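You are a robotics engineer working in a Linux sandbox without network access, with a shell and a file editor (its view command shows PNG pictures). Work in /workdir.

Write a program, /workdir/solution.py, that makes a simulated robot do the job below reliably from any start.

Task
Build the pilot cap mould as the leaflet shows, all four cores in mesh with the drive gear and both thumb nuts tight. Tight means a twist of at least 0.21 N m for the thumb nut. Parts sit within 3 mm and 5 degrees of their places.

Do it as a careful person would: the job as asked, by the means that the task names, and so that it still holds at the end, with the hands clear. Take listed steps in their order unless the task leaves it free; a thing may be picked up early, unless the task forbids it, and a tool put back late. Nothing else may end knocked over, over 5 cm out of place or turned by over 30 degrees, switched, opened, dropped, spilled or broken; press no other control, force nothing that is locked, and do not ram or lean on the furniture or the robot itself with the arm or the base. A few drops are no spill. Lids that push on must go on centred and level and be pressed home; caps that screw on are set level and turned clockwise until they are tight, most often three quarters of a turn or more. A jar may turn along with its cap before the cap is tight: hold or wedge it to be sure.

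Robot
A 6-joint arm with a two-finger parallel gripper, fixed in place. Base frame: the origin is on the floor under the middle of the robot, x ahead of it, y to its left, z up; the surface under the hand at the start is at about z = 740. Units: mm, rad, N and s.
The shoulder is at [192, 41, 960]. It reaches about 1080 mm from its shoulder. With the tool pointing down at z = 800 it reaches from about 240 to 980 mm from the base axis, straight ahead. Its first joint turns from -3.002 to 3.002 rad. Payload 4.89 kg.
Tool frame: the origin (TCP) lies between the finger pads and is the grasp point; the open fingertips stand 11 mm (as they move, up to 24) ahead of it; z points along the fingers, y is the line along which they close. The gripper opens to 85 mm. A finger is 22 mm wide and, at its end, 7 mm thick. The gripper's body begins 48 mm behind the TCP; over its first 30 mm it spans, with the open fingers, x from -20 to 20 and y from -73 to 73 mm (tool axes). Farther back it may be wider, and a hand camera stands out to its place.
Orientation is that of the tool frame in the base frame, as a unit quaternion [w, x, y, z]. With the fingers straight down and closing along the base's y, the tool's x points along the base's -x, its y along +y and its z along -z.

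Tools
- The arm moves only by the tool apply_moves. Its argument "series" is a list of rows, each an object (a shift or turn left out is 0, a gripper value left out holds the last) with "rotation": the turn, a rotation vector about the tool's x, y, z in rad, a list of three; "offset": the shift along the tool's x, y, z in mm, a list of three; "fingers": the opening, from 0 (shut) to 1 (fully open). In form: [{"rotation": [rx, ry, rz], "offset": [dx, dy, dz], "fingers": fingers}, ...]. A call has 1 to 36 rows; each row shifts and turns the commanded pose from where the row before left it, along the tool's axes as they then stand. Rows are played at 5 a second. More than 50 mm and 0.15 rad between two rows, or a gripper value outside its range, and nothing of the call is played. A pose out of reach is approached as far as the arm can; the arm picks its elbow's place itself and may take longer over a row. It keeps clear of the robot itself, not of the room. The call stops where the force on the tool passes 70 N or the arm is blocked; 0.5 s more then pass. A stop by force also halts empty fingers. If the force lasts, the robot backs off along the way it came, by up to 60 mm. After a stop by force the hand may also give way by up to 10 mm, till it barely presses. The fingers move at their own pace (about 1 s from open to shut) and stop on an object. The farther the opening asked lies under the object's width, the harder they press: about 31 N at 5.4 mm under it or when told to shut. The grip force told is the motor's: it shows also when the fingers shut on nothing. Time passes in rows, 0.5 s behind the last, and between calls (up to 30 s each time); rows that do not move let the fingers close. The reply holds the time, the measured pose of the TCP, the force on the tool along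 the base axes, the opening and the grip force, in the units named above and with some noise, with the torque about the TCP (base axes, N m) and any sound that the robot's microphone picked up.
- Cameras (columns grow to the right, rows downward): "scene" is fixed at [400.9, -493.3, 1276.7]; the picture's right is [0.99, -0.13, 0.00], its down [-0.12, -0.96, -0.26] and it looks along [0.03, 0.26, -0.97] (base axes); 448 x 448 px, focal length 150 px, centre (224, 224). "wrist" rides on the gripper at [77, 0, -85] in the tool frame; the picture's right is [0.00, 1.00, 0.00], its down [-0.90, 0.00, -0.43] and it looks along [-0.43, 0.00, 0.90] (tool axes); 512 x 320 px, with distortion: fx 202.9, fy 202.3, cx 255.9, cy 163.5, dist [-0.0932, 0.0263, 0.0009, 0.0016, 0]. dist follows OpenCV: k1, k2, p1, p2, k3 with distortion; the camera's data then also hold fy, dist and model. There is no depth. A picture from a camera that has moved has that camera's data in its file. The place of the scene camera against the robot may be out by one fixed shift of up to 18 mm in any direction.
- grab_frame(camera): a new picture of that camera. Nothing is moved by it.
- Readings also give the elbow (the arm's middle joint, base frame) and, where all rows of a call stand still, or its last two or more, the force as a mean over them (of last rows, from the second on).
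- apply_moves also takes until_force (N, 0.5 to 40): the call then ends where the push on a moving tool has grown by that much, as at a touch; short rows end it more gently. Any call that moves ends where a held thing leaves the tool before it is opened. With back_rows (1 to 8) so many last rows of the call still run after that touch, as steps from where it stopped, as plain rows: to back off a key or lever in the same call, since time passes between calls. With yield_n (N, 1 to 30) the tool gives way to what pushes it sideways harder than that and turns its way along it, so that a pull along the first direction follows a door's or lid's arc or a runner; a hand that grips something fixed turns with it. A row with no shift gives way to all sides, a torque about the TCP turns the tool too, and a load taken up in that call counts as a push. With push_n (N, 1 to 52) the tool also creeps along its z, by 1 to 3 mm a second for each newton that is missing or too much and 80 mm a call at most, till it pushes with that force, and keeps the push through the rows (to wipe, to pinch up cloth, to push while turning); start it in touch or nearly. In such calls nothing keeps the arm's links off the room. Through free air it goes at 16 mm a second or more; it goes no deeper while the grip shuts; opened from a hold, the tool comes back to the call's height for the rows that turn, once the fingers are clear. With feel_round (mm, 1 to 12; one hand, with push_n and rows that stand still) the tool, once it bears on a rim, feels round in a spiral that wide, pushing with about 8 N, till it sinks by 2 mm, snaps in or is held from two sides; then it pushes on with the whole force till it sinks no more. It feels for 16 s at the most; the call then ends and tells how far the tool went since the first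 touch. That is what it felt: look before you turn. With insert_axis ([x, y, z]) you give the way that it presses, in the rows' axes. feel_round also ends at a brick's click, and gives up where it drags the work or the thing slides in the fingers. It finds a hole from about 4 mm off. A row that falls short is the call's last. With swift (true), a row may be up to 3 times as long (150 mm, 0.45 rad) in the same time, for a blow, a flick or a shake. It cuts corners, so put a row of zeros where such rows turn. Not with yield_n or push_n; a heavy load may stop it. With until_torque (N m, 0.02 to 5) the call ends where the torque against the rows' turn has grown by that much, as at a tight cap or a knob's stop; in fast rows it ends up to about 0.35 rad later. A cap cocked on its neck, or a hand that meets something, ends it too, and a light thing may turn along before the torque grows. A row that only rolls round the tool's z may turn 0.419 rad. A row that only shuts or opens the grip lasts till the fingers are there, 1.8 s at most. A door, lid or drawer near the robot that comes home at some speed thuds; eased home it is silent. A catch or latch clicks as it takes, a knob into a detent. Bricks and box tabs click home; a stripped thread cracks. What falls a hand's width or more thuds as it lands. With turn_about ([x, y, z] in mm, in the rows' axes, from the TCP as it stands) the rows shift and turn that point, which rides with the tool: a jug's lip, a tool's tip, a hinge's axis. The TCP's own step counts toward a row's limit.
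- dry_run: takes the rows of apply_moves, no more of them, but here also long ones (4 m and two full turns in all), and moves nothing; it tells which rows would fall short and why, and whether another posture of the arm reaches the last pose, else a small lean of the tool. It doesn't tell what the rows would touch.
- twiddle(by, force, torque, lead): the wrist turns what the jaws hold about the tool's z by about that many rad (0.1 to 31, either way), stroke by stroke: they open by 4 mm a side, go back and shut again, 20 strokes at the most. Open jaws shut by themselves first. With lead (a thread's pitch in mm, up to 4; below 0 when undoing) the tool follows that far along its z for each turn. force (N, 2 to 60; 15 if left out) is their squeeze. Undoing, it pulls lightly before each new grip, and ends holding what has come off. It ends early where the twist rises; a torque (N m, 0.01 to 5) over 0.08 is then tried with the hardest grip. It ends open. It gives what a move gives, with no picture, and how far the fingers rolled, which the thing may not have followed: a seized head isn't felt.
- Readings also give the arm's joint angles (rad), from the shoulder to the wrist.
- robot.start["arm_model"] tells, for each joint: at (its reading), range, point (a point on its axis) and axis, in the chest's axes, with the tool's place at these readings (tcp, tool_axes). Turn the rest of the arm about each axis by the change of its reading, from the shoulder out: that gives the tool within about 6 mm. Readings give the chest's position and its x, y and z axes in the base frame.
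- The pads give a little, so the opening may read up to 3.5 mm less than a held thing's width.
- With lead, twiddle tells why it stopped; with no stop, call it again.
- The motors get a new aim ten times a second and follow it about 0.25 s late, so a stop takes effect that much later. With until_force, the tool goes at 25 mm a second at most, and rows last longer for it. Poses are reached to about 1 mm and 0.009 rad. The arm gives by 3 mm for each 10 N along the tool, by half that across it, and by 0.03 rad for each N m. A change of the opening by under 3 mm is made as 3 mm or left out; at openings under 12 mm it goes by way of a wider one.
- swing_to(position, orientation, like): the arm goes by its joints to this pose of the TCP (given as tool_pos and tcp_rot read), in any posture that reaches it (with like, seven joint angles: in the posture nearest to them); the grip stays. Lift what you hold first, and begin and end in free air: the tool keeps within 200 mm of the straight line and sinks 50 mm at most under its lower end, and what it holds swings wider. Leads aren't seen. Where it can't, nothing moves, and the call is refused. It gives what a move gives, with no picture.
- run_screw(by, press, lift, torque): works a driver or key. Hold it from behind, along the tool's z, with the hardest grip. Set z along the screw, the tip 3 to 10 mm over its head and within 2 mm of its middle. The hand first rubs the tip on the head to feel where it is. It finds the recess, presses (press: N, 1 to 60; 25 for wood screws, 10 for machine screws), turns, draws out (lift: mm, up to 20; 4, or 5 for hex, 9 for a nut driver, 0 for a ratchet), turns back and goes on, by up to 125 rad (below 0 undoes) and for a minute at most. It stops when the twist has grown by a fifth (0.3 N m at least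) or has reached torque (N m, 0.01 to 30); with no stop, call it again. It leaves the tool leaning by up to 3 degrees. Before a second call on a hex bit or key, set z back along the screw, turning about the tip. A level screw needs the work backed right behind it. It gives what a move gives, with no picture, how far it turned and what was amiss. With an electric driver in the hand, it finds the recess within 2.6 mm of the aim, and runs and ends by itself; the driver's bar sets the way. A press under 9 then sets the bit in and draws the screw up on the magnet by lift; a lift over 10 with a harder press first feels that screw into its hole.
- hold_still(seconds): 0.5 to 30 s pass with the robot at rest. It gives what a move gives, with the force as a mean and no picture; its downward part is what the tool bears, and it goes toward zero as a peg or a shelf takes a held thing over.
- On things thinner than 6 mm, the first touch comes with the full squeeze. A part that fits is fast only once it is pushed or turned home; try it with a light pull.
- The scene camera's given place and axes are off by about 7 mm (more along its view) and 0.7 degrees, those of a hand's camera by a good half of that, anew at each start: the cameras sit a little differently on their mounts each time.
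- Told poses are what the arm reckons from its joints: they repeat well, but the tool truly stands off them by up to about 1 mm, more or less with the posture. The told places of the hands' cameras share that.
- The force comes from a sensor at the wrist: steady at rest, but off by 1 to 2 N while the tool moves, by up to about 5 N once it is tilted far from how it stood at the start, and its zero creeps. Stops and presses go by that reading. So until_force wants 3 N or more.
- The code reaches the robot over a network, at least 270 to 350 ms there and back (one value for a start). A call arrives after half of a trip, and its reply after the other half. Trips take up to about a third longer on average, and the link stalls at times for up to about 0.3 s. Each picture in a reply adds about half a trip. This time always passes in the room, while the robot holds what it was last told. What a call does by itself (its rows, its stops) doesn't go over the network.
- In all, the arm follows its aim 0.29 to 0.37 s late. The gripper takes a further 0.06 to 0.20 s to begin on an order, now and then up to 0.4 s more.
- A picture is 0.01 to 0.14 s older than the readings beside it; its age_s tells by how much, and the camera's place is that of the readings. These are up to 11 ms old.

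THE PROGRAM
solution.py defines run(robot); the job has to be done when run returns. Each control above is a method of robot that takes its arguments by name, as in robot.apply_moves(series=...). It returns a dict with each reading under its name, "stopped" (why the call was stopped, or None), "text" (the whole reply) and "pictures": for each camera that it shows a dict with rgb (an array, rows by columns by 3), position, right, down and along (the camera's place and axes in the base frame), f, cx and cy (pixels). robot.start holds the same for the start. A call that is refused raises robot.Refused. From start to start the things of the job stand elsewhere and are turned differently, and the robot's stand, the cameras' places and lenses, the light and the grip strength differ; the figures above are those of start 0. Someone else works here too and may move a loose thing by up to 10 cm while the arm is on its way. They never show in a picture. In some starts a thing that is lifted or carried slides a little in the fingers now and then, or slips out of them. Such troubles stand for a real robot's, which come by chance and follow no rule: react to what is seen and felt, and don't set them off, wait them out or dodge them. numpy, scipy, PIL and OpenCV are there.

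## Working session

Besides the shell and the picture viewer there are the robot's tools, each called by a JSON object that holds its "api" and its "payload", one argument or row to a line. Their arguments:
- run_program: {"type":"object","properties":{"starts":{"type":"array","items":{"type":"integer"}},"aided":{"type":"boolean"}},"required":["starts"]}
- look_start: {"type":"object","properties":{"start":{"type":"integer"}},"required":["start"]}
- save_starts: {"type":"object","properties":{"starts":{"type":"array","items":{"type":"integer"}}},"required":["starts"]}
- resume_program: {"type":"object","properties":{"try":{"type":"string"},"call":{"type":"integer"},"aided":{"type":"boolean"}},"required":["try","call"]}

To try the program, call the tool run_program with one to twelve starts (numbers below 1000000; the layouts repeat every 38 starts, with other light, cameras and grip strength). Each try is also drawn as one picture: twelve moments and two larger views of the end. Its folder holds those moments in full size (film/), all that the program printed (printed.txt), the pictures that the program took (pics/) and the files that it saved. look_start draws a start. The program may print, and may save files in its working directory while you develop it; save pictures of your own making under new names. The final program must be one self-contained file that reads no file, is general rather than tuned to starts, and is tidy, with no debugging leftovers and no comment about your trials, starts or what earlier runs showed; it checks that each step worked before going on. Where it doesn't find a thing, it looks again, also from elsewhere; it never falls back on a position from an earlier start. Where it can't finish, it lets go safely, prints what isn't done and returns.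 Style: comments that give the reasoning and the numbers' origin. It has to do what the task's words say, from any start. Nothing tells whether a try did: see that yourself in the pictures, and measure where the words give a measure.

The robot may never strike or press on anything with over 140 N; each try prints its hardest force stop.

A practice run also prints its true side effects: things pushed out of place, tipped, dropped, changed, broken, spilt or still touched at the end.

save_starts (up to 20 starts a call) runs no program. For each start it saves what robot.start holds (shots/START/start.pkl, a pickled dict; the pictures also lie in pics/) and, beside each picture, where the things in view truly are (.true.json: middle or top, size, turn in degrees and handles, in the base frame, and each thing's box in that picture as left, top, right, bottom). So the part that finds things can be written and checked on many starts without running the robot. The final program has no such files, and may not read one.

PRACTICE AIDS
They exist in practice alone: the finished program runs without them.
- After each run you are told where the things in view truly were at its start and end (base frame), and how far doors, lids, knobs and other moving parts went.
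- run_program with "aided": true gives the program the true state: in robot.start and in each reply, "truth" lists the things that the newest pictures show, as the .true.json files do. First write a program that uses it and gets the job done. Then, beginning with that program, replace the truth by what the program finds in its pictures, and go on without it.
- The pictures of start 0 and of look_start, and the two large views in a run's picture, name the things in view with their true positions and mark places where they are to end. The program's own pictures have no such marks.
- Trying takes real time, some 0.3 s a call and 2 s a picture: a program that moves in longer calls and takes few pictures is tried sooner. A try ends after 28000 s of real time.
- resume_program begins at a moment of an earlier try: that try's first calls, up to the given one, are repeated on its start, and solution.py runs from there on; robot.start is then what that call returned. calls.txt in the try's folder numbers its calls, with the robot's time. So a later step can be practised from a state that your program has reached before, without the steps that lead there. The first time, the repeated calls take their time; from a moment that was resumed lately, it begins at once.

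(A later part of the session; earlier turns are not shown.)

```bash
cd /workdir && cat src/e_arm.py
```

```text
# ---------------------------------------------------------------- the arm
# A pose is a pair: the TCP's place and the tool's axes (as columns).

# The links, from robot.start["arm_model"]: the first axis stands at x = 60, the shoulder at z = 960.
SHOULDER = np.array([60.0, 0.0, 960.0])
UPPER_ARM, FOREARM, WRIST_ASIDE, WRIST_LINK, HAND_LENGTH = 425.0, 392.0, 133.5, 100.0, 242.0
CAMERA = np.array([77.0, 0.0, -85.0])       # in tool axes, as the task gives it
TRAVEL = TABLE + 128                        # 20 mm over the tallest parts, the pillars
FINGERS_DOWN = np.diag([-1.0, 1.0, -1.0])


def attitude(yaw, lean=(0.0, 0.0)):
    """Tool axes: fingers down and turned by yaw, then swung so that they point toward lean (x, y)."""
    return rot((lean[1], -lean[0], 0)) @ rot(yaw * UP) @ FINGERS_DOWN


def yaw_and_lean(axes):
    flat = np.hypot(*axes[:2, 2])
    lean = axes[:2, 2] * (np.arctan2(flat, -axes[2, 2]) / flat if flat > 1e-9 else 1)
    upright = rot((-lean[1], lean[0], 0)) @ axes @ FINGERS_DOWN
    return np.arctan2(upright[1, 0], upright[0, 0]), lean


def polar(point):
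    """Distance and direction from the arm's first axis."""
    return apart(point, SHOULDER), np.arctan2(point[1], point[0] - SHOULDER[0])


def arm_heading(pose):
    """The first joint's angle."""
    radius, direction = polar(pose[0] - HAND_LENGTH * pose[1][:, 2])
    return direction - np.arcsin(WRIST_ASIDE / max(radius, WRIST_ASIDE))


def arm_joints(pose):
    """Middles of the wrist's three joints and the elbow, or None if the pose isn't well in reach."""
    (x, _, z), wrist = pose[1].T, pose[0] - HAND_LENGTH * pose[1][:, 2]
    ahead, left = heading(arm_heading(pose)), heading(arm_heading(pose) + np.pi / 2)
    link = np.array([-z[2] * left[1], z[2] * left[0], z[0] * left[1] - z[1] * left[0]])
    if polar(wrist)[0] < 220 or norm(link) < 0.45:
        return None
    link = unit(link)
    middle = wrist - WRIST_LINK * link
    out, up = (middle - SHOULDER) @ ahead, middle[2] - SHOULDER[2]
    cosine = (out ** 2 + up ** 2 - UPPER_ARM ** 2 - FOREARM ** 2) / (2 * UPPER_ARM * FOREARM)
    # The elbow stays bent by 0.22 to 2.6 rad, and the last joint within 2.95 rad of its middle.
    if not np.cos(2.6) < cosine < np.cos(0.22) or -link @ x < np.cos(2.95):
        return None
    rise = np.arctan2(up, out) + np.arctan2(FOREARM * np.sqrt(1 - cosine ** 2), UPPER_ARM + FOREARM * cosine)
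    return wrist, middle, middle - WRIST_ASIDE * left, SHOULDER + UPPER_ARM * (np.cos(rise) * ahead + np.sin(rise) * UP)


def between(start, goal, step=45.0):
    """Poses from one to another, a row apart.  The wrist never rolls through its end stop."""
    rolls = [arm_heading(pose) + wrap(yaw_and_lean(pose[1])[0] - arm_heading(pose)) for pose in (start, goal)]
    leans = [yaw_and_lean(pose[1])[1] for pose in (start, goal)]
    (r0, a0), (r1, a1) = polar(start[0]), polar(goal[0])
    length = norm(np.array([r1 - r0, (a1 - a0) * max(r0, r1), goal[0][2] - start[0][2]]))
    turn = abs(rolls[1] - rolls[0]) + norm(leans[1] - leans[0])
    count = int(max(1, np.ceil(length / step), np.ceil(turn / 0.14)))
    poses = []
    for t in np.arange(1, count + 1) / count:           # on an arc round the robot, which keeps clear of it
        place = SHOULDER + (r0 + t * (r1 - r0)) * heading(a0 + t * (a1 - a0))
        poses.append((at_height(place, start[0][2] + t * (goal[0][2] - start[0][2])),
                      attitude(rolls[0] + t * (rolls[1] - rolls[0]), leans[0] + t * (leans[1] - leans[0]))))
    return poses


def through(start, *goals, step=45.0):
    return [pose for a, b in zip((start, *goals), goals) for pose in between(a, b, step)]


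def shifted(pose, shift):
    return pose[0] + shift, pose[1]


def carried(held, pose):
    """A thing given in tool axes, in the base frame."""
    return replace(held, foot=pose[0] + pose[1] @ held.foot, axes=pose[1] @ held.axes)


def in_hand(thing, pose):
    return replace(thing, foot=(thing.foot - pose[0]) @ pose[1], axes=pose[1].T @ thing.axes)


def pose_for(held, thing):
    """The pose at which the held thing is where that thing is."""
    axes = thing.axes @ held.axes.T
    return thing.foot - axes @ held.foot, axes


class Dropped(Exception):
    """The part has left the fingers."""


class Arm:
    """Plays poses as rows.  Rows count from the commanded pose, so that is followed as `aim`."""

    def __init__(self, robot):
        self.robot, self.held = robot, None
        self.take(robot.start)

    def take(self, reply):
        self.reply, self.opening = reply, float(reply['opening'])
        w, x, y, z = reply['tcp_rot']
        self.aim = self.pose = (np.array(reply['tool_pos'], float), Rotation.from_quat((x, y, z, w)).as_matrix())
        log('   at', reply['t'], reply['tool_pos'], np.degrees(yaw_and_lean(self.pose[1])[0]).round(1), 'F', reply.get('mean force') or reply['force'], 'Tz', reply['ft_torque'][2], 'w', self.opening, reply['grasp_force'], reply.get('stopped') or '')  #DEV
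        return reply

    def play(self, poses, opening=None, still=1, **options):
        """Tells whether the last pose was reached without a stop."""
        poses = list(poses) or [self.aim]
        poses += poses[-1:] * still
        for first in range(0, len(poses), 36):
            path = [self.aim] + poses[first:first + 36]
            rows = [{'offset': ((b[0] - a[0]) @ a[1]).tolist(), 'rotation': rotvec(a[1].T @ b[1]).tolist()}
                    for a, b in zip(path, path[1:])]
            if opening is not None:
                rows[0]['fingers'] = float(np.clip(opening / 85, 0, 1))
            stopped = self.take(self.robot.apply_moves(series=rows, **options))['stopped']
            if stopped and "row's line" in stopped:     # a touch leaves the commanded pose on the path
                self.aim = min(through(*path, step=0.2), key=lambda pose: norm(pose[0] - self.pose[0]))
            elif not stopped and 'push_n' not in options:
                self.aim = self.trimmed(path[-1])
            if self.held is not None and self.opening < 6:
                raise Dropped
            if stopped or norm(self.pose[0] - path[-1][0]) > 6 and 'push_n' not in options:
                return False
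        return True

    def trimmed(self, aim):
        """The commanded pose, drawn toward the reading so that errors of reckoning fade.

        The joints move in steps that are worth up to 0.9 mm and 0.008 rad at the tool.  A miss
        within that says little; one beyond it is real, unless the hand is leaning on something.
        """
        if norm(self.reply['force']) > 5:
            return aim
        miss, turn = self.pose[0] - aim[0] - 0.35 * UP, rotvec(self.pose[1] @ aim[1].T)
        return aim[0] + miss - 0.88 * np.clip(miss, -0.9, 0.9), rot(turn - 0.88 * np.clip(turn, -0.008, 0.008)) @ aim[1]

    def move(self, *goals, step=45.0, **options):
        return self.play(through(self.aim, *goals, step=step), **options)

    def shift(self, offset, **options):
        return self.move(shifted(self.aim, offset), **options)

    def fingers(self, opening):
        self.play([], opening=opening, still=2)

    @property
    def load(self):
        """The held thing in the base frame."""
        return carried(self.held, self.pose)


# ---------------------------------------------------------------- keeping clear

def skin(solids, spacing):
    """Points on the surfaces of solids."""
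    points = []
    for solid in solids:
        low, high = solid.bounds()
        ticks = [np.linspace(a, b, int(np.ceil((b - a) / spacing)) + 1) for a, b in zip(low, high)]
        if isinstance(solid, Block):
            lattice = np.stack(np.meshgrid(*ticks), -1).reshape(-1, 3)
            points += list(lattice[solid.distance(lattice) > -0.01])
        elif solid.high > solid.low:
            points += [(solid.x, solid.y, z) + solid.radius * heading(a) for z in ticks[2] for a in np.arange(12) * np.pi / 6]
    return np.array(points)


@lru_cache(None)
def part_skin(kind):
    return skin(SHAPES[kind], 14)


@lru_cache(None)
def hand_balls(opening):
    """The hand as balls in tool axes: points on the fingers, large balls for the body and the camera."""
    blocks = gripper_blocks(opening)
    points = np.vstack([skin(blocks[1:5], 7.5), skin(blocks[:1] + blocks[5:], 15)])
    bulk = [(0, 0, z, 44) for z in (-105, -135, -165, -195)] + [(74, 0, -97, 28), (45, 0, -110, 28)]
    return np.vstack([np.c_[points, np.zeros(len(points))], bulk])


def gaps(poses, opening, things, held=None):
    """The least distance of arm, hand and load from the table (first) and from each solid near by.

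    None if a pose is out of reach.
    """
    local, balls = hand_balls(round(opening)), []
    if held is not None:
        points = held.point(part_skin(held.kind))
        local = np.vstack([local, np.c_[points, np.zeros(len(points))]])
    for pose in poses:
        joints = arm_joints(pose)
        if joints is None:
            return None
        a, b, c, elbow = joints
        links = np.array([a, b, (b + c) / 2, c, 0.75 * c + 0.25 * elbow, (c + elbow) / 2])
        balls += [np.c_[pose[0] + local[:, :3] @ pose[1].T, local[:, 3]], np.c_[links, np.full(len(links), 66)]]
    balls = np.vstack(balls)
    found = [(balls[:, 2] - balls[:, 3]).min() - TABLE]
    for thing in things:
        near = balls[((balls[:, :3] - thing.middle) ** 2).sum(1) < (balls[:, 3] + thing.reach + 30) ** 2]
        if len(near):
            points = (near[:, :3] - thing.foot) @ thing.axes
            found += [(s.distance(points) - near[:, 3]).min() for s in SHAPES[thing.kind] if s.low != s.high]
    return np.array(found)


def clearance(poses, opening, things, held=None):
    found = gaps(poses, opening, things, held)
    return -np.inf if found is None else found.min()


def crowding(found, wanted=7.0):
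    """A cost for gaps smaller than wanted; the table's height is known well, so it may be near."""
    if found is None or found[0] < 1.5 or found.min() < 0.3:
        return np.inf
    return float(np.sum(np.maximum(wanted - found[1:], 0) ** 2))


def lowest(pose, opening, held=None):
    """How far the hand or its load hangs under the TCP."""
    balls = hand_balls(round(opening))
    drop = (balls[:, 3] - balls[:, :3] @ pose[1][2]).max()
    return drop if held is None else max(drop, pose[0][2] - carried(held, pose).span()[0])


def way_up(pose, opening, held=None, straight=45.0):
    """Two poses that lead from a low pose to travelling height: straight up, then inward if need be."""
    top = max(TRAVEL + lowest(pose, opening, held), pose[0][2])
    low = shifted(pose, UP * min(straight, top - pose[0][2]))
    for inward in (0, 25, 50, 90):
        high = (at_height(pose[0], top) - inward * heading(polar(pose[0])[1]), pose[1])
        if all(arm_joints(p) is not None for p in (pose, low, high)):
            return low, high
    return None


def route(start, goal, opening, things, held=None):
    """Poses between two at travelling height; it swerves toward the robot where it has to."""
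    best, most = None, -np.inf
    for inward, rise in ((0, 0), (0, 25), (60, 0), (130, 25), (220, 50), (300, 60)):
        vias = [(p - min(inward, max(polar(p)[0] - 450, 0)) * heading(polar(p)[1]) + rise * UP, axes)
                for p, axes in (start, goal)] if inward or rise else []
        poses = through(start, *vias, goal)
        room = min(clearance(poses[:-1] or poses, opening, things, held), 15) - inward / 100 - rise / 100
        if room > most:
            best, most = poses, room
        if room >= 15 - inward / 100 - rise / 100:
            break
    return best if most > 0 else None


def viewpoints(target, start, things, count):
    """Poses from which the camera sees a point from near by, each from another side."""
    outward, options = heading(polar(target)[1]), []
    for lean in (0.0, 0.3, 0.6):
        for yaw in polar(target)[1] + np.array([0, 0.7, -0.7, 1.4, -1.4, 2.2, -2.2, 2.7]):
            axes = attitude(yaw, lean * outward[:2])
            hang = lowest((target, axes), 85)
            # Rays through the free middle of the picture: the lens looks 0.44 rad toward the fingers.
            for pitch in (0.5, 0.25, 0.0):
                for side in (0.0, 0.35, -0.35):
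                    ray = axes @ unit(np.array([-np.sin(pitch), side, np.cos(pitch)]))
                    for height in (0, 50):
                        eye_z = TRAVEL + height + hang + (axes @ CAMERA)[2]
                        distance = (eye_z - target[2]) / max(-ray[2], 0.1)
                        pose = (target - distance * ray - axes @ CAMERA, axes)
                        if ray[2] < -0.62 and arm_joints(pose) is not None:
                            options.append((distance + 60 * abs(side) + 40 * lean, pose, ray))
    chosen, rays = [], []
    while options and len(chosen) < count:
        def cost(option):
            turn = norm(rotvec((chosen[-1] if chosen else start)[1].T @ option[1][1]))
            alike = max([np.cos(2 * np.arccos(min(option[2] @ ray, 1))) for ray in rays], default=0)
            return option[0] + 15 * turn + 400 * max(alike - 0.3, 0)

        options.sort(key=cost)
        while options:
            _, pose, ray = options.pop(0)
            line = target - np.arange(45, 200, 8)[:, None] * ray
            hidden = any(t.distance(line).min() < 4 for t in things if t.distance(target) > 0)
            if not hidden and clearance([pose], 85, things) > 15:
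                chosen.append(pose)
                rays.append(ray)
                break
    return chosen


# Where each part can be held: a stretch of its axis, its width there, and how far down the
# fingertips go when they come along the axis.  At that depth they clear the mould.  A second
# grip serves only to get a part out of a corner or to turn it over.
GRIPS = {'bush': [(20, 28, 30, 21), (0, 20, 22, None)], 'gear': [(12, 26, 24, 14.5), (0, 12, 54, None)],
         'core': [(37, 76, 24.4, 54), (0, 24, 13, None)], 'pillar': [(40, 100, 16, 76)], 'spacer': [(0, 38, 24, 20)],
         'plate': [(9, 37, 22, 14)], 'nut': [(6, 16, 28, 3.5)]}
MOST_LEAN = 1.0                 # beyond this the wrist comes down on the table


@dataclass
class Grasp:
    pose: tuple
    width: float
    opening: float
    way: tuple          # the poses of way_up
    cost: float


@lru_cache(None)
def holds(kind):
    """Ways to have the pads on a part: (cost, width, TCP, tool axes), in the part's axes.

    The fingers always close square to the axis.  They may be swung away from it, to reach far or
    to take a lying part so that it can be stood up.
    """
    part, found = Thing(kind, np.zeros(3)), []
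    for low, high, width, depth in GRIPS[kind]:
        tip, line = tips_ahead(width), np.arange(low + 0.5, high)
        points = hand_balls(round(width + 1))[:, :3]
        if depth is not None:
            found += [(extra, width, UP * (tip + depth + extra), FINGERS_DOWN) for extra in (0, 8) if depth + extra < high - 6]
        swings = (0.2, 0.35, 0.5, 0.65, 0.8, 0.9, 1.0) * (depth is not None) + (1.3, 1.5, 1.75, 2.0, 2.25, 2.6)
        for swing in [side * s for s in swings for side in (1, -1)]:
            axes, options = FINGERS_DOWN @ rot((0, swing, 0)), []
            for height in np.arange(low - 4, high + 7, 1.5):        # a point of the axis on the pads' middle line,
                for past in (3.0, 6.0, 9.0, 12.0):                  # and how far the tips go past it
                    x, z = (line - height) * np.sin(swing), past + (line - height) * np.cos(swing)
                    touch = np.sum((np.abs(x) < 10) & (z > 1) & (z < 36))
                    tcp = UP * height - (tip - past) * axes[:, 2]
                    hand = tcp + points @ axes.T
                    standing = abs(swing) > MOST_LEAN or hand[:, 2].min() > 2.5
                    if touch >= min(high - low - 2, 10) and standing and part.distance(hand).min() > 0.3:
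                        middle = abs(height - (low + high) / 2)
                        options.append((2 * (18 - min(touch, 18)) + 0.3 * middle + abs(past - 9), height, past, tcp))
            picks = [min(options, key=key) for key in (lambda o: o[0], lambda o: o[0] + 4 * o[2], lambda o: o[0] - 1.5 * o[1],
                                                       lambda o: o[0] + 1.5 * o[1])] if options else []
            for cost, _, _, tcp in {option[1:3]: option for option in picks}.values():
                cost += 40 + 60 * abs(swing) + 300 * (abs(swing) > MOST_LEAN) + 100 * (depth is None)
                found.append((cost, width, tcp, axes))
    return found


def plan_grasp(part, start, others):
    """The best grasp that is in reach and clear of the other things, or None."""
    options, best, points = [], None, part.point(part_skin(part.kind))
    for cover in others:
        rising = [cover.distance(points + rise * UP).min() for rise in (0, 8, 16, 24, 36, 50)]
        if not cover.fixed and min(rising) < min(rising[0], 0) - 2:
            return None                                 # it would lift that thing with it
    for spin in np.arange(36) * np.pi / 18:
        frame = turn_onto(UP, part.axis) @ rot(spin * UP)
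        for cost, width, tcp, axes in holds(part.kind):
            axes = frame @ axes
            lean = np.arccos(np.clip(-axes[2, 2], -1, 1))
            if lean < MOST_LEAN:                        # upright pads and little turning are preferred
                cost += 30 * max(lean - 0.7, 0) + 40 * abs(axes[2, 1]) + 3 - np.trace(start[1].T @ axes)
                options.append((cost, width, (part.foot + frame @ tcp, axes)))
    near = [t for t in others if t.distance(part.middle) < 420]
    for cost, width, pose in sorted(options, key=lambda option: option[0]):
        if best is not None and cost >= best.cost:
            break
        if crowding(gaps([pose], width + 1, near)) == np.inf:
            continue
        way = way_up(pose, width, in_hand(part, pose))
        if way is None:
            continue
        path = [pose] + through(pose, *way, step=22)
        for spare in (22, 13, 7):
            total = cost + (22 - spare) + crowding(gaps(path, width + spare, near))
            if total < (np.inf if best is None else best.cost) and clearance(path, width + spare, [part]) > 1:
                best = Grasp(pose, width, width + spare, way, total)
    return best


def plan_release(held, width, place, things, spins):
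    """The turn about its axis at which the held part is best put in a place: (pose, way up) or None."""
    best, least = None, np.inf
    for spin in spins:
        pose = pose_for(held, place.moved(turn=spin * UP))
        way = way_up(pose, width, held, straight=70)
        if way is None or pose[1][2, 2] > 0.1:
            continue
        found = gaps([pose] + through(pose, *way, step=22), width + 9, things)
        roll = abs(wrap(yaw_and_lean(pose[1])[0] - arm_heading(pose)))
        cost = crowding(None if found is None else found + 1.5, 9.0) + 2 * roll
        if cost < least:
            best, least = (pose, way), cost
    return best
```

```bash
cd /workdir && cat src/f_job.py src/z_dev.py
```

```text
# ---------------------------------------------------------------- the job

# The leaflet's steps: the part, its places on the mould, the height of its seated foot over the
# table, and how far above that it first meets its hole, pin or stud (heights found by touch).
STEPS = [('bush', CORE_SEATS, 9, 19), ('gear', [(0, 0)], 37, 24), ('core', CORE_SEATS, 13, 24),
         ('pillar', PILLAR_SEATS, 8, 20), ('spacer', STUDS, 28, 56), ('plate', [(0, 0)], 66, 42),
         ('nut', STUDS, 75, 9)]
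# Views that cover the table: distance from the first axis, height, and directions in degrees.  The
# outer ones pass beside and over the leaflet, which stands about 270 mm tall at the table's back.
SURVEY = [(380, 1000, (-65, -40, -15, 10, 35)), (610, 1000, (28, 10, -8, -26, -44, -62)),
          (800, 1000, (-58, -46)), (770, 1110, (-46, -30, -14, 2, 16))]
ALL_ROUND = np.arange(36) * np.pi / 18
# Where to try a part that stands on a rim, along and across the pads.  The chamfers catch about 1.5 mm.
PECKS = [(0, 0), (1.8, 0), (-1.8, 0), (0, 2), (0, -2), (3.5, 0), (-3.5, 0)]
PITCH = 1.25                    # of the M8 studs
TIGHT = 0.3                     # N m: the 0.21 asked for, and room for the wrist sensor's error


class Stuck(Exception):
    """The job can't go on."""


class Job:
    def __init__(self, robot):
        self.robot, self.arm = robot, Arm(robot)
        self.camera_error, self.green, self.scene = np.zeros(6), None, None
        self.width = 0.0        # of the held part, between the pads
        self.done = []

    # ------------------------------------------------------------ looking

    def picture(self):
        picture = self.robot.grab_frame(camera='wrist')['pictures']['wrist']
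        view = View(picture, *self.arm.pose, self.arm.opening)
        record(view, self.arm.held)  #DEV
        return view if self.green is None else view.develop(self.camera_error, self.green)

    def sweep(self, shift):
        """Pictures of the whole table.  A shift gives them from other places."""
        views = []
        for radius, height, directions in SURVEY:
            for direction in np.radians(directions) + shift / 400:
                place = at_height(SHOULDER + (radius - abs(shift)) * heading(direction), height)
                self.arm.move((place, attitude(direction)), opening=85)
                views.append(self.picture())
        return views

    def get_bearings(self):
        """Finds the mould, calibrates the camera on it, and finds all else."""
        for shift in (0, 45, -45):
            views = self.sweep(shift)
            seen = [mould for mould in map(spot_mould, views) if mould is not None]
            if len(seen) >= 2:
                break
        else:
            raise Stuck('the mould was not found')
        self.green = table_colour(views)
        mould = min(seen, key=lambda a: sum(apart(a.foot, b.foot) for b in seen))
        self.camera_error, mould, _ = calibrate([view.develop(np.zeros(6), self.green) for view in views], mould)
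        log('rough', self.camera_error.round(1), mould.foot.round(1))  #DEV
        self.scene = Scene(mould)
        self.scene.outline([view.develop(self.camera_error, self.green) for view in views])
        close = []
        for turn, height in ((0, 90), (1.3, 15), (2.6, 15), (0.6, 15), (-0.6, 15), (-1.3, 15), (-2.6, 15)):
            pose = (at_height(mould.foot, TRAVEL + height), attitude(polar(mould.foot)[1] + turn))
            if clearance([pose], 85, self.scene.things) > 10 and self.travel(pose):
                close.append(self.picture())
        self.camera_error, mould, holes = calibrate(views + close, mould)
        log('fine', self.camera_error.round(1), mould.foot.round(1), np.degrees(rotvec(mould.axes)).round(2), holes)  #DEV
        if holes < 20:
            raise Stuck("too few of the mould's holes were seen to calibrate the camera")
        self.scene = Scene(mould)
        self.take_stock([view.develop(self.camera_error, self.green) for view in views])

    def take_stock(self, views):
        self.scene.outline(views)
        self.scene.find_parts(views, self.scene.table)
        log('stock', *['\n   %s %s t%.0f %s' % (t.kind, t.middle.round(), np.degrees(t.tilt), off(t)) for t in self.scene.things])  #DEV

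    def survey(self, shift=0):
        radius, height, directions = SURVEY[0]
        first = np.radians(directions[0])
        self.travel((at_height(SHOULDER + radius * heading(first), height), attitude(first)), 85)
        self.take_stock(self.sweep(shift))

    def look_at(self, point, radius=130, count=2):
        """Brings the scene round a point up to date."""
        views = []
        for pose in viewpoints(point, self.arm.aim, self.scene.things, count):
            if self.travel(pose, 85):
                views.append(self.picture())
        if not views or not self.scene.update(views, point, radius):
            self.survey()

    def inspect(self, part):
        """Looks at a part from near by.  Returns it as it now is, or None if it has gone."""
        log('inspect', part.kind, part.middle.round())  #DEV
        self.look_at(part.middle, 130, 2 if part.tilt < 0.01 and part.kind not in ('core', 'plate') else 3)
        return next((t for t in self.scene.loose(part.kind) if t is part), None)

    # ------------------------------------------------------------ moving

    def travel(self, goal, opening=None):
        arm = self.arm
        way = route(arm.aim, goal, max(opening or 0, arm.opening), self.scene.things, arm.held)
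        log('   no route' if way is None else '   route %d' % len(way))  #DEV
        return way is not None and arm.play(way, opening)

    def rise(self):
        """Back to travelling height from wherever the hand is."""
        way = way_up(self.arm.aim, self.arm.opening, self.arm.held, straight=70)
        if way is None:
            self.arm.shift(40 * UP - 30 * heading(polar(self.arm.aim[0])[1]), step=15)
        else:
            self.arm.move(*way, step=25)

    def lower(self, depth, force, step=2.0):
        """Goes down till the hand or its load meets something; tells whether it did.

        A stop takes effect a row and a half late, and the arm gives 0.3 mm a newton: the peak is
        higher than the force asked for by about 5 N for each mm of the step.
        """
        return not self.arm.shift(-depth * UP, step=step, still=0, until_force=force)

    def let_go(self):
        self.arm.held = None
        self.arm.fingers(self.width + 10)

    # ------------------------------------------------------------ taking and putting down

    def pick(self, part, grasp):
        """Takes a part and lifts it to travelling height; tells whether that worked."""
        arm, (low, high) = self.arm, grasp.way
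        log('pick', part.kind, 'cost', round(grasp.cost), 'w', grasp.width, grasp.opening, 'swing', np.degrees(np.arccos(np.clip(-grasp.pose[1][:, 2] @ part.axis, -1, 1))).round(), off(part))  #DEV
        if not self.travel(high, grasp.opening):
            return False
        arm.move(low, step=20, until_force=15)
        # A last look, since the part may have been moved while the arm was on its way.
        sight = self.scene.sight([self.picture()], part, 15)
        seen, area = sight.slide(part, 2.0), sight.area(part)
        log('   last look', (seen.foot - part.foot).round(1), round(sight.support(part), 2), round(sight.support(seen), 2), round(area), off(seen))  #DEV
        elsewhere = apart(seen.foot, part.foot) > 3.5 and sight.gain(seen) > sight.gain(part) + 0.15 * area
        if area > 150 and (elsewhere or sight.support(seen) < PRESENT):
            arm.move(high, step=25)
            return False
        if arm.move(grasp.pose, step=5, until_force=12):
            arm.fingers(0)
        if not grasp.width - 4 < arm.opening < grasp.width + 2:     # the pads give by up to 3.5 mm
            log('   missed')  #DEV
            arm.fingers(max(grasp.opening, arm.opening + 8) if arm.opening < grasp.opening - 3 else grasp.opening)
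            arm.move(low, high, step=20)
            return False
        held = in_hand(part, arm.pose)
        if part.kind != 'plate':                        # the pads centre a part and set it square
            held = held.moved(turn=rotvec(turn_onto(held.axis, unit(held.axis * (1, 0, 1)))))
        arm.held, self.width = held.moved((0, -held.middle[1], 0)), grasp.width
        self.scene.things.remove(part)
        self.picture()  #DEV
        arm.move(low, step=10, still=0)
        arm.move(high, step=25)
        return True

    def put_down(self):
        """Sets the held part on a free spot: upright if the hand can, else so that it can be stood up next."""
        arm, scene = self.arm, self.scene
        part = arm.load
        for tilt in (0.0, *LYING.get(part.kind, ())):
            turned = part.tilted(tilt)
            for spot in scene.free_spots(part.reach, (part.middle + scene.mould.foot) / 2)[:40:4]:
                # A lying part is laid with its top toward the robot: the hand then leans outward to take it.
                facing = polar(spot)[1] + np.pi - np.arctan2(part.axis[1], part.axis[0])
                spins = facing + np.arange(-3, 4) * 0.2 if 0 < tilt < 3 else ALL_ROUND
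                plan = plan_release(arm.held, self.width, turned.moved(spot - turned.middle).resting(), scene.things, spins)
                if plan is not None and self.travel(plan[1][1]):
                    log('put down', part.kind, spot, tilt)  #DEV
                    self.picture()  #DEV
                    arm.move(plan[1][0], shifted(plan[0], 22 * UP), step=20)
                    self.lower(30, 4)
                    scene.things.append(arm.load.tilted(tilt).resting())
                    self.let_go()
                    arm.move(shifted(arm.aim, 45 * UP), step=12, still=0)
                    self.rise()
                    return
        raise Stuck(f'no place was found to put a {part.kind} down')

    def plan(self, part, *without):
        return plan_grasp(part, self.arm.aim, self.scene.others(part, *without))

    def move_aside(self, part):
        part = self.inspect(part)
        grasp = None if part is None else self.plan(part)
        if grasp is not None and self.pick(part, grasp):
            was = part.middle
            self.put_down()
            self.look_again(was, part.reach + 40)

    def look_again(self, point, radius):
        """Looks where a part has been taken from; the plate may have hidden things there."""
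        if radius > 100:
            self.scene.things = [t for t in self.scene.things if t.kind != 'rest' or t.distance(point) > radius]
        self.look_at(point, max(radius, 130), 3)

    def make_room(self, part):
        """Takes away a neighbour that keeps the hand from a part."""
        near = sorted((t for t in self.scene.loose() if t is not part and t.distance(part.middle) < 130),
                      key=lambda t: t.distance(part.middle))
        movable = [t for t in near if self.plan(t) is not None]
        log('make room', part.kind, [t.kind for t in near], [t.kind for t in movable])  #DEV
        if movable:
            self.move_aside(next((t for t in movable if self.plan(part, t) is not None), movable[0]))

    def search(self, kind):
        """Looks for a part that isn't known: all over, from other places, and under the plate."""
        log('search', kind)  #DEV
        for shift in (0, 45, None, -45):
            if shift is not None:
                self.survey(shift)
            elif self.scene.loose('plate'):
                self.move_aside(self.scene.loose('plate')[0])
            if self.scene.loose(kind):
                return
        raise Stuck(f'no loose {kind} was found')

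    def fetch(self, kind):
        """One try to get a part of that kind into the hand, held so that it can be built in."""
        if not self.scene.loose(kind):
            self.search(kind)

        def effort(thing):
            grasp = self.plan(thing)
            return (1e4 if grasp is None else grasp.cost) + thing.distance(self.scene.mould.foot) / 30

        part = self.inspect(min(self.scene.loose(kind), key=effort))
        if part is None:
            return False
        grasp = self.plan(part)
        if grasp is None:
            self.make_room(part)
            return False
        if not self.pick(part, grasp):
            return False
        # Only a part taken from straight above, standing on a flat top, lies true enough in the fingers.
        if kind == 'plate' or (part.tilt < 0.01 and grasp.pose[1][2, 2] < -0.999):
            return True
        self.put_down()
        return False

    # ------------------------------------------------------------ building in

    def measure_plate(self):
        """Finds how the plate hangs: its round knob leaves that open."""
        view, plate = self.picture(), self.arm.load
        sight = Sight([view], plate.middle, plate.reach + 20, self.scene.things, self.scene.table, 30000)
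        fitted = sight.float(sight.float(plate, 2.5, 0.04), 1.0, 0.012)
        log('   plate in hand', (fitted.middle - plate.middle).round(1), np.degrees(rotvec(fitted.axes @ plate.axes.T)).round(2), round(sight.support(fitted), 2), off(fitted))  #DEV
        if sight.support(fitted) > 0.5:
            self.arm.held = in_hand(fitted, self.arm.pose)

    def bring_over(self, seat, entry):
        """Carries the held part to just above where it enters; tells whether the hand fits there."""
        arm = self.arm
        spins = (0, np.pi) if seat.kind == 'plate' else ALL_ROUND
        for measured in (False, True):
            plan = plan_release(arm.held, self.width, seat, self.scene.things, spins)
            if plan is None or not self.travel(shifted(plan[0], UP * max(plan[1][1][0][2] - plan[0][0][2], entry + 14))):
                return False
            if seat.kind != 'plate' or measured:
                break
            self.measure_plate()
        self.picture()  #DEV
        arm.move(shifted(plan[0], UP * (entry + 14)), step=20)
        return True

    def insert(self, seat, entry):
        """Lowers the held part into its seat; tells whether it got there.

        A hard landing on a rim would tip the part in the fingers, so it enters slowly.  On a
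        chamfer the hand lets itself be led; from a flat rim it lifts off and tries beside it.
        """
        arm, above = self.arm, self.arm.aim
        along = unit(at_height(above[1][:, 0], 0))      # the pads fix a part across, so it is less sure this way

        def height():
            return arm.load.foot[2] - seat.foot[2]

        self.lower(height() - entry - 2.5, 4, 1.2)
        for x, y in PECKS:
            arm.move((at_height(above[0] + x * along + y * np.cross(UP, along), arm.aim[0][2]), above[1]), still=0)
            touched, turns = self.lower(height() - entry + 5, 3.5, 0.5), 0
            for _ in range(12):
                if not touched:
                    self.lower(height() + 4, 6)
                before = height()
                log('   lowered', seat.kind, (x, y), round(before, 1), ((arm.load.foot - seat.foot) @ above[1])[:2].round(1))  #DEV
                if before < 1.5:
                    return True
                if seat.kind == 'core' and 7 < before < 15 and turns < 5:
                    # Its teeth stand on the drive gear's: lift it off and turn it by a quarter of a tooth.
                    arm.shift(3 * UP)
                    arm.move((arm.aim[0], rot(np.pi / 28 * UP) @ arm.aim[1]))
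                    touched, turns = False, turns + 1
                    continue
                arm.play([], still=9, push_n=7 if before > entry - 4 else 14, yield_n=1.5, insert_axis=(-UP @ arm.aim[1]).tolist())
                log('   pushed', round(height(), 1), ((arm.load.foot - seat.foot) @ above[1])[:2].round(1), (arm.reply['force'] @ above[1]).round(1))  #DEV
                if height() > before - 0.6:
                    break
                touched = height() > entry - 5
            if height() < entry - 5:                    # it is in the hole, so another place won't help
                return False
            arm.shift((entry + 2.5 - height()) * UP, still=0)
        return False

    def screw_on(self, seat):
        """Runs the held nut down its stud; tells whether it ended tight on the plate."""
        arm = self.arm
        self.lower(arm.load.foot[2] - seat.foot[2], 5)
        log('   nut touches', (arm.load.foot - seat.foot).round(1))  #DEV
        arm.held, turned = None, 0.0
        while turned < 60:                              # 7 mm of thread take 35 rad
            reply = arm.take(self.robot.twiddle(by=16, force=20, torque=TIGHT, lead=PITCH))
            turned += reply.get('fingers rolled', 16)
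            log('   twiddle', turned, reply['text'].split('\n')[-3:])  #DEV
            if reply['stopped']:
                return turned > 25 and 'twist' in reply['stopped']
        return False

    def build_in(self, seat, entry):
        """One try to fill a seat."""
        if not self.fetch(seat.kind):
            return False
        if not self.bring_over(seat, entry):
            self.put_down()
            return False
        inject(self, seat)  #DEV
        if seat.kind == 'nut':
            seated = self.screw_on(seat)
            self.rise()
        else:
            seated = self.insert(seat, entry)
            if seated:
                self.let_go()
            self.rise()
            if not seated:
                self.put_down()
                return False
        sight = self.scene.sight([self.picture()], seat, 15)
        log('seated', seat.kind, seated, 'support', round(sight.support(seat), 2), round(sight.area(seat)), off(seat))  #DEV
        return seated

    def recover(self):
        """Finds the part that has slipped out of the fingers."""
        lost, self.arm.held = self.arm.load, None
        log('DROPPED', lost.kind, lost.middle.round(), self.arm.reply['text'])  #DEV
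        self.rise()
        known = len(self.scene.loose(lost.kind))
        self.robot.hold_still(seconds=2)
        self.look_at(at_height(lost.middle, TABLE + 20), 200, 3)
        if len(self.scene.loose(lost.kind)) <= known:
            self.survey()

    def build(self):
        self.get_bearings()
        mould = self.scene.mould
        for kind, places, height, entry in STEPS:
            for x, y in places:
                seat = Thing(kind, mould.point((x, y, height)), mould.axes, fixed=True)
                was = self.scene.loose('plate')[:1] if kind == 'plate' else []
                for _ in range(14):
                    try:
                        if self.build_in(seat, entry):
                            break
                    except Dropped:
                        self.recover()
                else:
                    raise Stuck(f'a {kind} could not be built in')
                self.scene.things.append(seat)
                self.done.append(kind)
                for plate in was:
                    self.look_again(plate.middle, plate.reach + 40)

    def leave(self):
        """Lets go of what is held, as low as can be, and lifts the hand clear."""
        if self.arm.held is not None:
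            try:
                self.put_down()
            except (Stuck, Dropped):
                self.arm.held = None
                self.lower(250, 5)
                self.let_go()
        self.rise()
        self.arm.shift(60 * UP - 40 * heading(polar(self.arm.aim[0])[1]))


def run(robot):
    job = Job(robot)
    try:
        job.build()
        print('The mould is built and both thumb nuts are tight.')
    except (Stuck, robot.Refused) as trouble:
        left = [f'{count - job.done.count(kind)} {kind}' for kind, count in PARTS.items() if job.done.count(kind) < count]
        print(f'Stopped: {trouble}. Not built in: {", ".join(left)}.')
    job.leave()


import pickle as _pickle, sys as _sys, time as _time, traceback as _tb
_LOG = open('log.txt', 'w') if __name__ != 'sol' else _sys.stdout
VERBOSE = [True]
_TRUTH, _META, _LAST = [], [], {}
_KIND = {'bronze bush': 'bush', 'geared core': 'core', 'drive gear': 'gear', 'guide pillar': 'pillar', 'black spacer': 'spacer', 'stripper plate': 'plate', 'thumb nut': 'nut', 'core holder': 'holder', 'plate rest': 'rest', 'leaflet': 'leaflet'}
np.set_printoptions(suppress=True, linewidth=200)
def log(*a):
    if VERBOSE[0]:
        print(*a, file=_LOG, flush=True)
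def off(thing):
    for truth in _TRUTH[::-1][:25]:
        L = [t for t in truth if _KIND.get(t['name']) == thing.kind and norm(np.array(t['centre']) - thing.middle) < 25]
        if L:
            t = min(L, key=lambda t: norm(np.array(t['centre']) - thing.middle))
            return 'ERR %s t%d' % ((thing.middle - t['centre']).round(1), t['tilt'])
    return 'ERR none' if _TRUTH else ''
def record(view, held):
    _META.append(dict(tcp=view.tcp, axes=view.tool_axes, opening=view.opening, truth=_LAST.get('truth'), call=_LAST['call'],
                      held=None if held is None else (held.kind, held.foot, held.axes), error=_LAST['job'].camera_error, green=_LAST['job'].green,
                      things=[] if _LAST['job'].scene is None else [(t.kind, t.foot, t.axes, t.fixed) for t in _LAST['job'].scene.things]))
    log('   pic', len(_META) - 1, 'call', _LAST['call'], '' if held is None else 'held ' + off(carried(held, (view.tcp, view.tool_axes))))
_INJ = []
def inject(job, seat):
    n = len(job.done)
    if seat.kind == 'bush' and n in (1, 3) and n not in _INJ:
        _INJ.append(n); d = {1: 2.3, 3: -2.0}[n]; log('INJECT', d)
        job.arm.shift(d * job.arm.aim[1][:, 0])
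class _Proxy:
    def __init__(s, robot): s._r = robot; _LAST['call'] = 0
    def __getattr__(s, name):
        f = getattr(s._r, name)
        if name in ('start', 'Refused'): return f
        def call(**kw):
            r = f(**kw); _LAST['call'] += 1
            if r.get('truth'): _TRUTH.append(r['truth']); _LAST['truth'] = r['truth']
            known = ('t', 'tool_pos', 'tcp_rot', 'force', 'mean force', 'ft_torque', 'opening', 'grasp_force', 'joint angles', 'elbow', 'chest position', 'chest axes', "joints allow a turn about the tool's z of", 'fingers rolled', 'strokes', 'stopped')
            odd = [l for l in r['text'].split('\n') if l.split(':')[0] not in known and not l.startswith('stopped')]
            if odd and name != 'grab_frame': log('   NOTE', odd)
            return r
        return call
_run, _init = run, Job.__init__
def _init2(self, robot): _init(self, robot); _LAST['job'] = self
Job.__init__ = _init2
def run(robot):
    t0 = _time.process_time()
    try: _run(_Proxy(robot))
    except Exception: log(_tb.format_exc()); print(_tb.format_exc()[-600:])
    finally:
        log('cpu', round(_time.process_time() - t0))
        _pickle.dump(dict(meta=_META, table=None if _LAST['job'].scene is None else np.packbits(_LAST['job'].scene.table)), open('meta.pkl', 'wb'))
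```

```bash
cd /workdir && cat off.py build.py brief.py ed.py surv.sh t2.py; ls; ls runs | tr '\n' ' '
```

```text
import subprocess,pickle,numpy as np,time,sys
subprocess.run('python3 /workdir/build.py dev sol.py',shell=True)
from sol import *
import sol
SURV=(1,2,9,13,14,17,19,21,23,29,31,37)
KIND={'bronze bush':'bush','geared core':'core','drive gear':'gear','guide pillar':'pillar','black spacer':'spacer','stripper plate':'plate','thumb nut':'nut','core holder':'holder','plate rest':'rest','leaflet':'leaflet'}
def load(run):
    S=pickle.load(open(f'/workdir/runs/{run}/shots.pkl','rb')); T={}
    for s in S:
        for t in s['truth'] or []: T[(t['name'],tuple(t['centre']))]=t
    return [View(s['pic'],s['p'],s['R'],s['opening']) for s in S],list(T.values()),S
def prep(i):
    V,T,S=load(f'007_start{i}'); tab=table_colour(V)
    for v in V: v.develop(np.zeros(6),tab)
    G=[g for g in map(spot_mould,V) if g is not None]; m=min(G,key=lambda a:sum(apart(a.foot,b.foot) for b in G))
    err,m,n=calibrate(V,m)
    for v in V: v.develop(err,tab)
    return V,T,m,err,n,G
def outline(v,things,im,col=(255,0,0),k=1):
    for t in things:
        for s in SHAPES[t.kind]:
            lo,hi=s.bounds()
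            if isinstance(s,Rod):
                a=np.linspace(0,2*np.pi,25); L=[np.c_[s.x+s.radius*np.cos(a),s.y+s.radius*np.sin(a),np.full(25,z)] for z in {s.low,s.high}]
            else:
                tl,th=(lo[0],hi[0]) if s.ridge is None else (s.ridge,s.ridge)
                B=np.array([[lo[0],lo[1],lo[2]],[hi[0],lo[1],lo[2]],[hi[0],hi[1],lo[2]],[lo[0],hi[1],lo[2]]]);U=np.array([[tl,lo[1],hi[2]],[th,lo[1],hi[2]],[th,hi[1],hi[2]],[tl,hi[1],hi[2]]])
                L=[np.linspace(a,b,12) for j in range(4) for a,b in((B[j],B[j-1]),(U[j],U[j-1]),(B[j],U[j]))]
            for P in L:
                uv=v.project(t.point(P)); uv=uv[(np.abs(uv-(256,160))<(330,260)).all(1)]
                if len(uv)>1: cv2.polylines(im,[np.int32(((uv+.5)*k-.5)*16)],False,col,1,cv2.LINE_AA,4)
    return im
def show(v,things,k=2,cls=False,gamma=0.8):
    im=(255*(v.rgb/255.)**gamma).astype(np.uint8) if not cls else (v.classes@np.array([[0,150,0],[255,150,0],[0,0,255],[0,0,0],[255,255,255]])).clip(0,255).astype(np.uint8)
    im=im.copy(); im[~v.free]=im[~v.free]//2+np.uint8([60,0,60])
    return outline(v,things,cv2.resize(im,None,fx=k,fy=k,interpolation=cv2.INTER_CUBIC),k=k)
def grid(P,cols,out='/workdir/v/a.png'):
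    P=list(P)
    while len(P)%cols: P.append(P[0]*0)
    cv2.imwrite(out,np.vstack([np.hstack(P[cols*r:cols*r+cols]) for r in range(len(P)//cols)])[...,::-1])
import json,glob,os
class Run:
    def __init__(s,name):
        s.name=name; d=pickle.load(open(f'/workdir/runs/{name}/meta.pkl','rb')); s.meta=d['meta']
        s.table=np.unpackbits(d['table'])[:len(MAP_X)*len(MAP_Y)].reshape(len(MAP_X),len(MAP_Y))>0
        s.error,s.green=s.meta[-1]['error'],s.meta[-1]['green']
    def view(s,i):
        m=s.meta[i]; f=sorted(glob.glob(f'/workdir/runs/{s.name}/pics/*_wrist.json'),key=lambda n:int(os.path.basename(n).split('_')[0]))[i+1][:-5]
        p=json.load(open(f+'.json')); p['rgb']=cv2.imread(f+'.png')[...,::-1].copy()
        return View(p,m['tcp'],m['axes'],m['opening']).develop(s.error,s.green)
    def things(s,i): return [Thing(*t) for t in s.meta[i]['things']]
    def held(s,i):
        m=s.meta[i]; return None if m['held'] is None else carried(Thing(*m['held']),(m['tcp'],m['axes']))
    def truth(s,i,kind=None): return [t for t in s.meta[i]['truth'] or [] if kind in (None,KIND.get(t['name']))]
    def scene(s,i):
        T=s.things(i); sc=Scene(T[0]); sc.things=T; sc.table=s.table; return sc
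def crop(v,things,centre,half=45,k=5,cls=False,gamma=0.8):
    im=show(v,things,k,cls,gamma); im=cv2.copyMakeBorder(im,*[half*k]*4,cv2.BORDER_CONSTANT)
    u,w=np.int32(np.clip(v.project(np.array(centre,float)),0,(511,319))*k); return im[w:w+2*half*k,u:u+2*half*k].copy()
import glob,sys,re
dev = len(sys.argv)>1 and sys.argv[1]=='dev'
s=''.join(open(f).read() for f in sorted(glob.glob('/workdir/src/[a-y]_*.py')))
if dev: s+=open('/workdir/src/z_dev.py').read()
else: s=''.join(l for l in s.splitlines(True) if not l.rstrip().endswith('#DEV'))
open('/workdir/'+(sys.argv[2] if len(sys.argv)>2 else 'solution.py'),'w').write(s)
import sys,re
# one compact line of events per run
for run in sys.argv[1:]:
    out=[]
    for l in open(f'/workdir/runs/{run}/log.txt'):
        w=l.split()
        if l.startswith('pick'): out.append('P'+w[1][:2]+('' if w[w.index('swing')+1]=='0.0' else '/'+w[w.index('swing')+1][:-2]))
        elif l.startswith('inspect'): out.append('i')
        elif l.startswith('seated'): out.append('✓' if w[2]=='True' else '✗')
        elif l.startswith('put down'): out.append('put')
        elif l.startswith('   pushed'): out.append('~')
        elif l.startswith('   lowered') and '(0, 0)' not in l: out.append('k')
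        elif l.startswith('   missed'): out.append('MISS')
        elif l.startswith('   no route'): out.append('NOROUTE')
        elif l.startswith('   NOTE'): out.append('NOTE')
        elif l.startswith(('DROPPED','search','make room','Traceback','INJECT','SLID','EVENT')): out.append(w[0]+(':'+w[1] if len(w)>1 else ''))
        elif l.startswith('cpu'): out.append(l.strip())
    print(run,' '.join(out).replace('i P','P').replace(' ✓','✓').replace(' ~','~'))
def sub(f,a,b):
    f='/workdir/src/'+f; s=open(f).read(); assert s.count(a)==1,(f,a,s.count(a)); open(f,'w').write(s.replace(a,b))
def block(f,a,b,new):
    f='/workdir/src/'+f; s=open(f).read(); assert s.count(a)==1,(f,a,s.count(a)); i=s.index(a); j=s.index(b,i+1) if b else len(s); open(f,'w').write(s[:i]+new+s[j:])
(python3 t2.py 1 2 9 13 14 17 > /tmp/a.txt &  python3 t2.py 19 21 23 29 31 37 > /tmp/b.txt; wait); cat /tmp/a.txt /tmp/b.txt | grep -v "^explain\|^large\|^plain" | sed 's/off [a-z]* \[[^]]*\] t0\/0//g; s/'"''"', //g; s/off plate[^t]*t[0-9/]*//'; cat /tmp/a.txt /tmp/b.txt | grep "^large" | awk '{print $2,$NF}' | sort | awk '{a[$1]=a[$1]" "$2} END{for(k in a)print k,a[k]}'
cat /tmp/a.txt /tmp/b.txt | grep "^explain" | sed 's/\[[^]]*\]//g' | awk '{print $2,$5}' | sort -k1,1 -k2,2n| awk '{a[$1]=a[$1]" "$2} END{for(k in a)print k,substr(a[k],1,200)}'
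from off import *
import pickle,os
def cmp(sc,T):
    out=[];used=set()
    for t in T:
        k=KIND[t['name']]; c=np.array(t['centre']); L=[x for x in sc.things if x.kind==k and x not in used]
        b=min(L,key=lambda x:norm(x.middle-c)) if L else None
        if b is None or norm(b.middle-c)>30: out.append('MISS %s %s t%d'%(k,c.astype(int),t['tilt'])); continue
        used.add(b); e=b.middle-c
        if norm(e)>2.5 or abs(np.degrees(b.tilt)-t['tilt'])>3: out.append('off %s %s t%.0f/%d'%(k,np.round(e,1),np.degrees(b.tilt),t['tilt']))
    out+=['EXTRA %s %s t%.0f'%(x.kind,x.middle.round(),np.degrees(x.tilt)) for x in sc.things if x not in used and not x.fixed]
    return out
if __name__=='__main__':
  for i in map(int,sys.argv[1:]):
    V,T,m,err,n,G=prep(i); t=time.time(); sc=Scene(m); sc.outline(V); sc.find_parts(V,sc.table); print(i,round(time.time()-t,1),'s',cmp(sc,T),flush=True)
    pickle.dump(sc,open(f'/tmp/sc{i}.pkl','wb'))
    grid([show(V[j],sc.things,k=2) for j in (2,7,9,12,14,16)],2,f'/workdir/v/s{i}.png')
brief.py
build.py
cam.py
ed.py
ins.py
lib0.py
lib1.py
mont.py
mosaic.py
off.py
pics
runs
shots
sol.py
solution.py
src
st.py
start0
surv.sh
t1.py
t2.py
t3.py
t4.py
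t5.py
t6.py
t7.py
t8.py
t9.py
t_cal.py
t_cls.py
t_geo.py
truth.py
v
002_start1 004_start0 005_start0 006_start0 007_start1 007_start13 007_start14 007_start17 007_start19 007_start2 007_start21 007_start23 007_start29 007_start31 007_start37 007_start9 008_start0 009_start0 010_start0 011_start0 011_start1 011_start3 012_start0 013_start0 014_start13 014_start14 014_start17 014_start19 014_start2 014_start21 014_start23 014_start27 014_start29 014_start31 014_start37 014_start9 
```

```bash
cd /workdir && grep -h -A1 -B1 "twiddle" runs/014_start9/log.txt | cut -c1-330 | head -24; python3 brief.py 014_start{2,13,27,29,31,37}; ls shots | tr '\n' ' '; cat truth.py | head -20
```

```text
   at 1274.8 [665.6, -217.5, 845.4] -45.6 F [1.09, -1.46, -0.09] Tz 0.0 w 41.7 0.0 
   twiddle 16.005 ['chest axes: [[1.0, 0.0, 0.0], [0.0, 1.0, 0.0], [0.0, 0.0, 1.0]]', 'fingers rolled: 16.005', 'strokes: 7']
   at 1343.1 [665.4, -217.3, 843.2] -61.8 F [0.95, -1.38, -0.03] Tz 0.0 w 41.7 0.0 
   twiddle 32.01 ['chest axes: [[1.0, 0.0, 0.0], [0.0, 1.0, 0.0], [0.0, 0.0, 1.0]]', 'fingers rolled: 16.005', 'strokes: 7']
   at 1384.5 [665.8, -217.3, 842.2] -7.3 F [0.68, -1.33, 0.19] Tz 0.01 w 41.3 0.1 the twist at the wrist rose to the torque asked for
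   twiddle 38.101 ['fingers rolled: 6.091', 'strokes: 5', 'stopped: the twist at the wrist rose to the torque asked for']
   at 1386.3 [665.7, -217.3, 890.9] -7.3 F [0.45, -1.2, 0.04] Tz 0.01 w 41.3 0.1 
--
   at 1485.9 [665.3, -380.9, 846.8] -56.5 F [0.53, -1.21, 0.29] Tz 0.03 w 41.3 0.1 
   twiddle 16.005 ['chest axes: [[1.0, 0.0, 0.0], [0.0, 1.0, 0.0], [0.0, 0.0, 1.0]]', 'fingers rolled: 16.005', 'strokes: 7']
   at 1554.5 [665.7, -381.2, 844.2] -71.9 F [0.97, -1.57, 0.49] Tz 0.01 w 41.3 0.0 
   twiddle 32.01 ['chest axes: [[1.0, 0.0, 0.0], [0.0, 1.0, 0.0], [0.0, 0.0, 1.0]]', 'fingers rolled: 16.005', 'strokes: 7']
   at 1593.3 [665.8, -381.2, 843.7] -3.3 F [0.78, -1.5, 0.78] Tz 0.04 w 41.3 0.1 the twist at the wrist rose to the torque asked for
   twiddle 38.013999999999996 ['fingers rolled: 6.004', 'strokes: 5', 'stopped: the twist at the wrist rose to the torque asked for']
   at 1595.2 [665.9, -381.5, 890.5] -3.3 F [0.74, -1.41, 0.56] Tz 0.01 w 41.3 0.1 
014_start2 Pbu✓ Pbu INJECT:2.3~ k~ k~ k~ k~ k~ k~ k~ put Pbu NOTE DROPPED:bush Pbu✓ Pbu~✓ search:bush Ppl/11 put cpu 107
014_start13 Pbu~✓ Pbu INJECT:2.3~ k~ k~ k~ k~ k~ k~ put Pbu~✓ Pbu~✓ Pbu INJECT:-2.0~✓ Pge✓ Pco~✓ Pco✓ Pco~✓ Pco✓ i Ppi✓ Ppi~✓ Psp✓ Psp/11 put Psp✓ Ppl~ cpu 62
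014_start27 Pbu DROPPED:bush Pbu DROPPED:bush Pbu MISS Pbu✓ Pbu MISS Pbu MISS Pbu MISS Pbu MISS Pbu MISS Pbu MISS Pbu MISS Pbu MISS Pbu MISS Pbu MISS Pbu MISS Pbu MISS Pbu MISS Pbu MISS cpu 63
014_start29 Pbu~✓ Pbu INJECT:2.3~ k~ k~ k~ k~ k~ k~ k✓ Pbu~✓ Pbu/11 put Pbu INJECT:-2.0~✓ Pge~✓ Pco~✓ Pco✓ Pco/74 DROPPED:core Pco/74 put Pco/74 put Pco~✓ Pco/74 put Pco/74 put Pco✓ Ppi DROPPED:pillar Ppi~~ put Ppi~✓ Ppi✓ Psp✓ Psp✓ Ppl/37✓ Pnu✓ Pnu✓ cpu 66
014_start31 Pbu~✓ Pbu INJECT:2.3~✓ Pbu✓ Pbu INJECT:-2.0~✓ Pge DROPPED:gear Pge~✓ Pco~ put Pco NOTE DROPPED:core Pco~✓ Pco/46 put Pco✓ Pco/46 put Pco✓ Pco/74 put Pco/74 put Pco✓ Ppi✓ Ppi~ put Ppi✓ Psp✓ Psp~✓ Ppl/29✓ Pnu✓ Pnu/11 put Pnu✓ cpu 69
014_start37 Pbu~✓ Pbu INJECT:2.3~✓ Pbu✓ Pbu MISS i Pbu DROPPED:bush Pbu INJECT:-2.0~~~ put Pbu✓ Pge✓ Pco~✓ Pco~✓ Pco✓ Pco✓ Ppi~✓ Ppi✓ Psp✓ Psp✓ Ppl✓ Pnu✓ Pnu✓ cpu 58
0 1 10 11 12 13 14 15 16 17 18 19 2 20 21 22 23 24 25 26 27 28 29 3 30 31 32 33 34 35 36 37 38 39 4 5 6 7 8 9 import json,numpy as np
def truth(i):
    T={}
    for c in ('scene','wrist'):
        d=json.load(open(f'/workdir/shots/{i}/pics/000_{c}.true.json'))
        for t in d['things']: T[(t['name'],tuple(t['centre']))]=t
    return list(T.values())
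```

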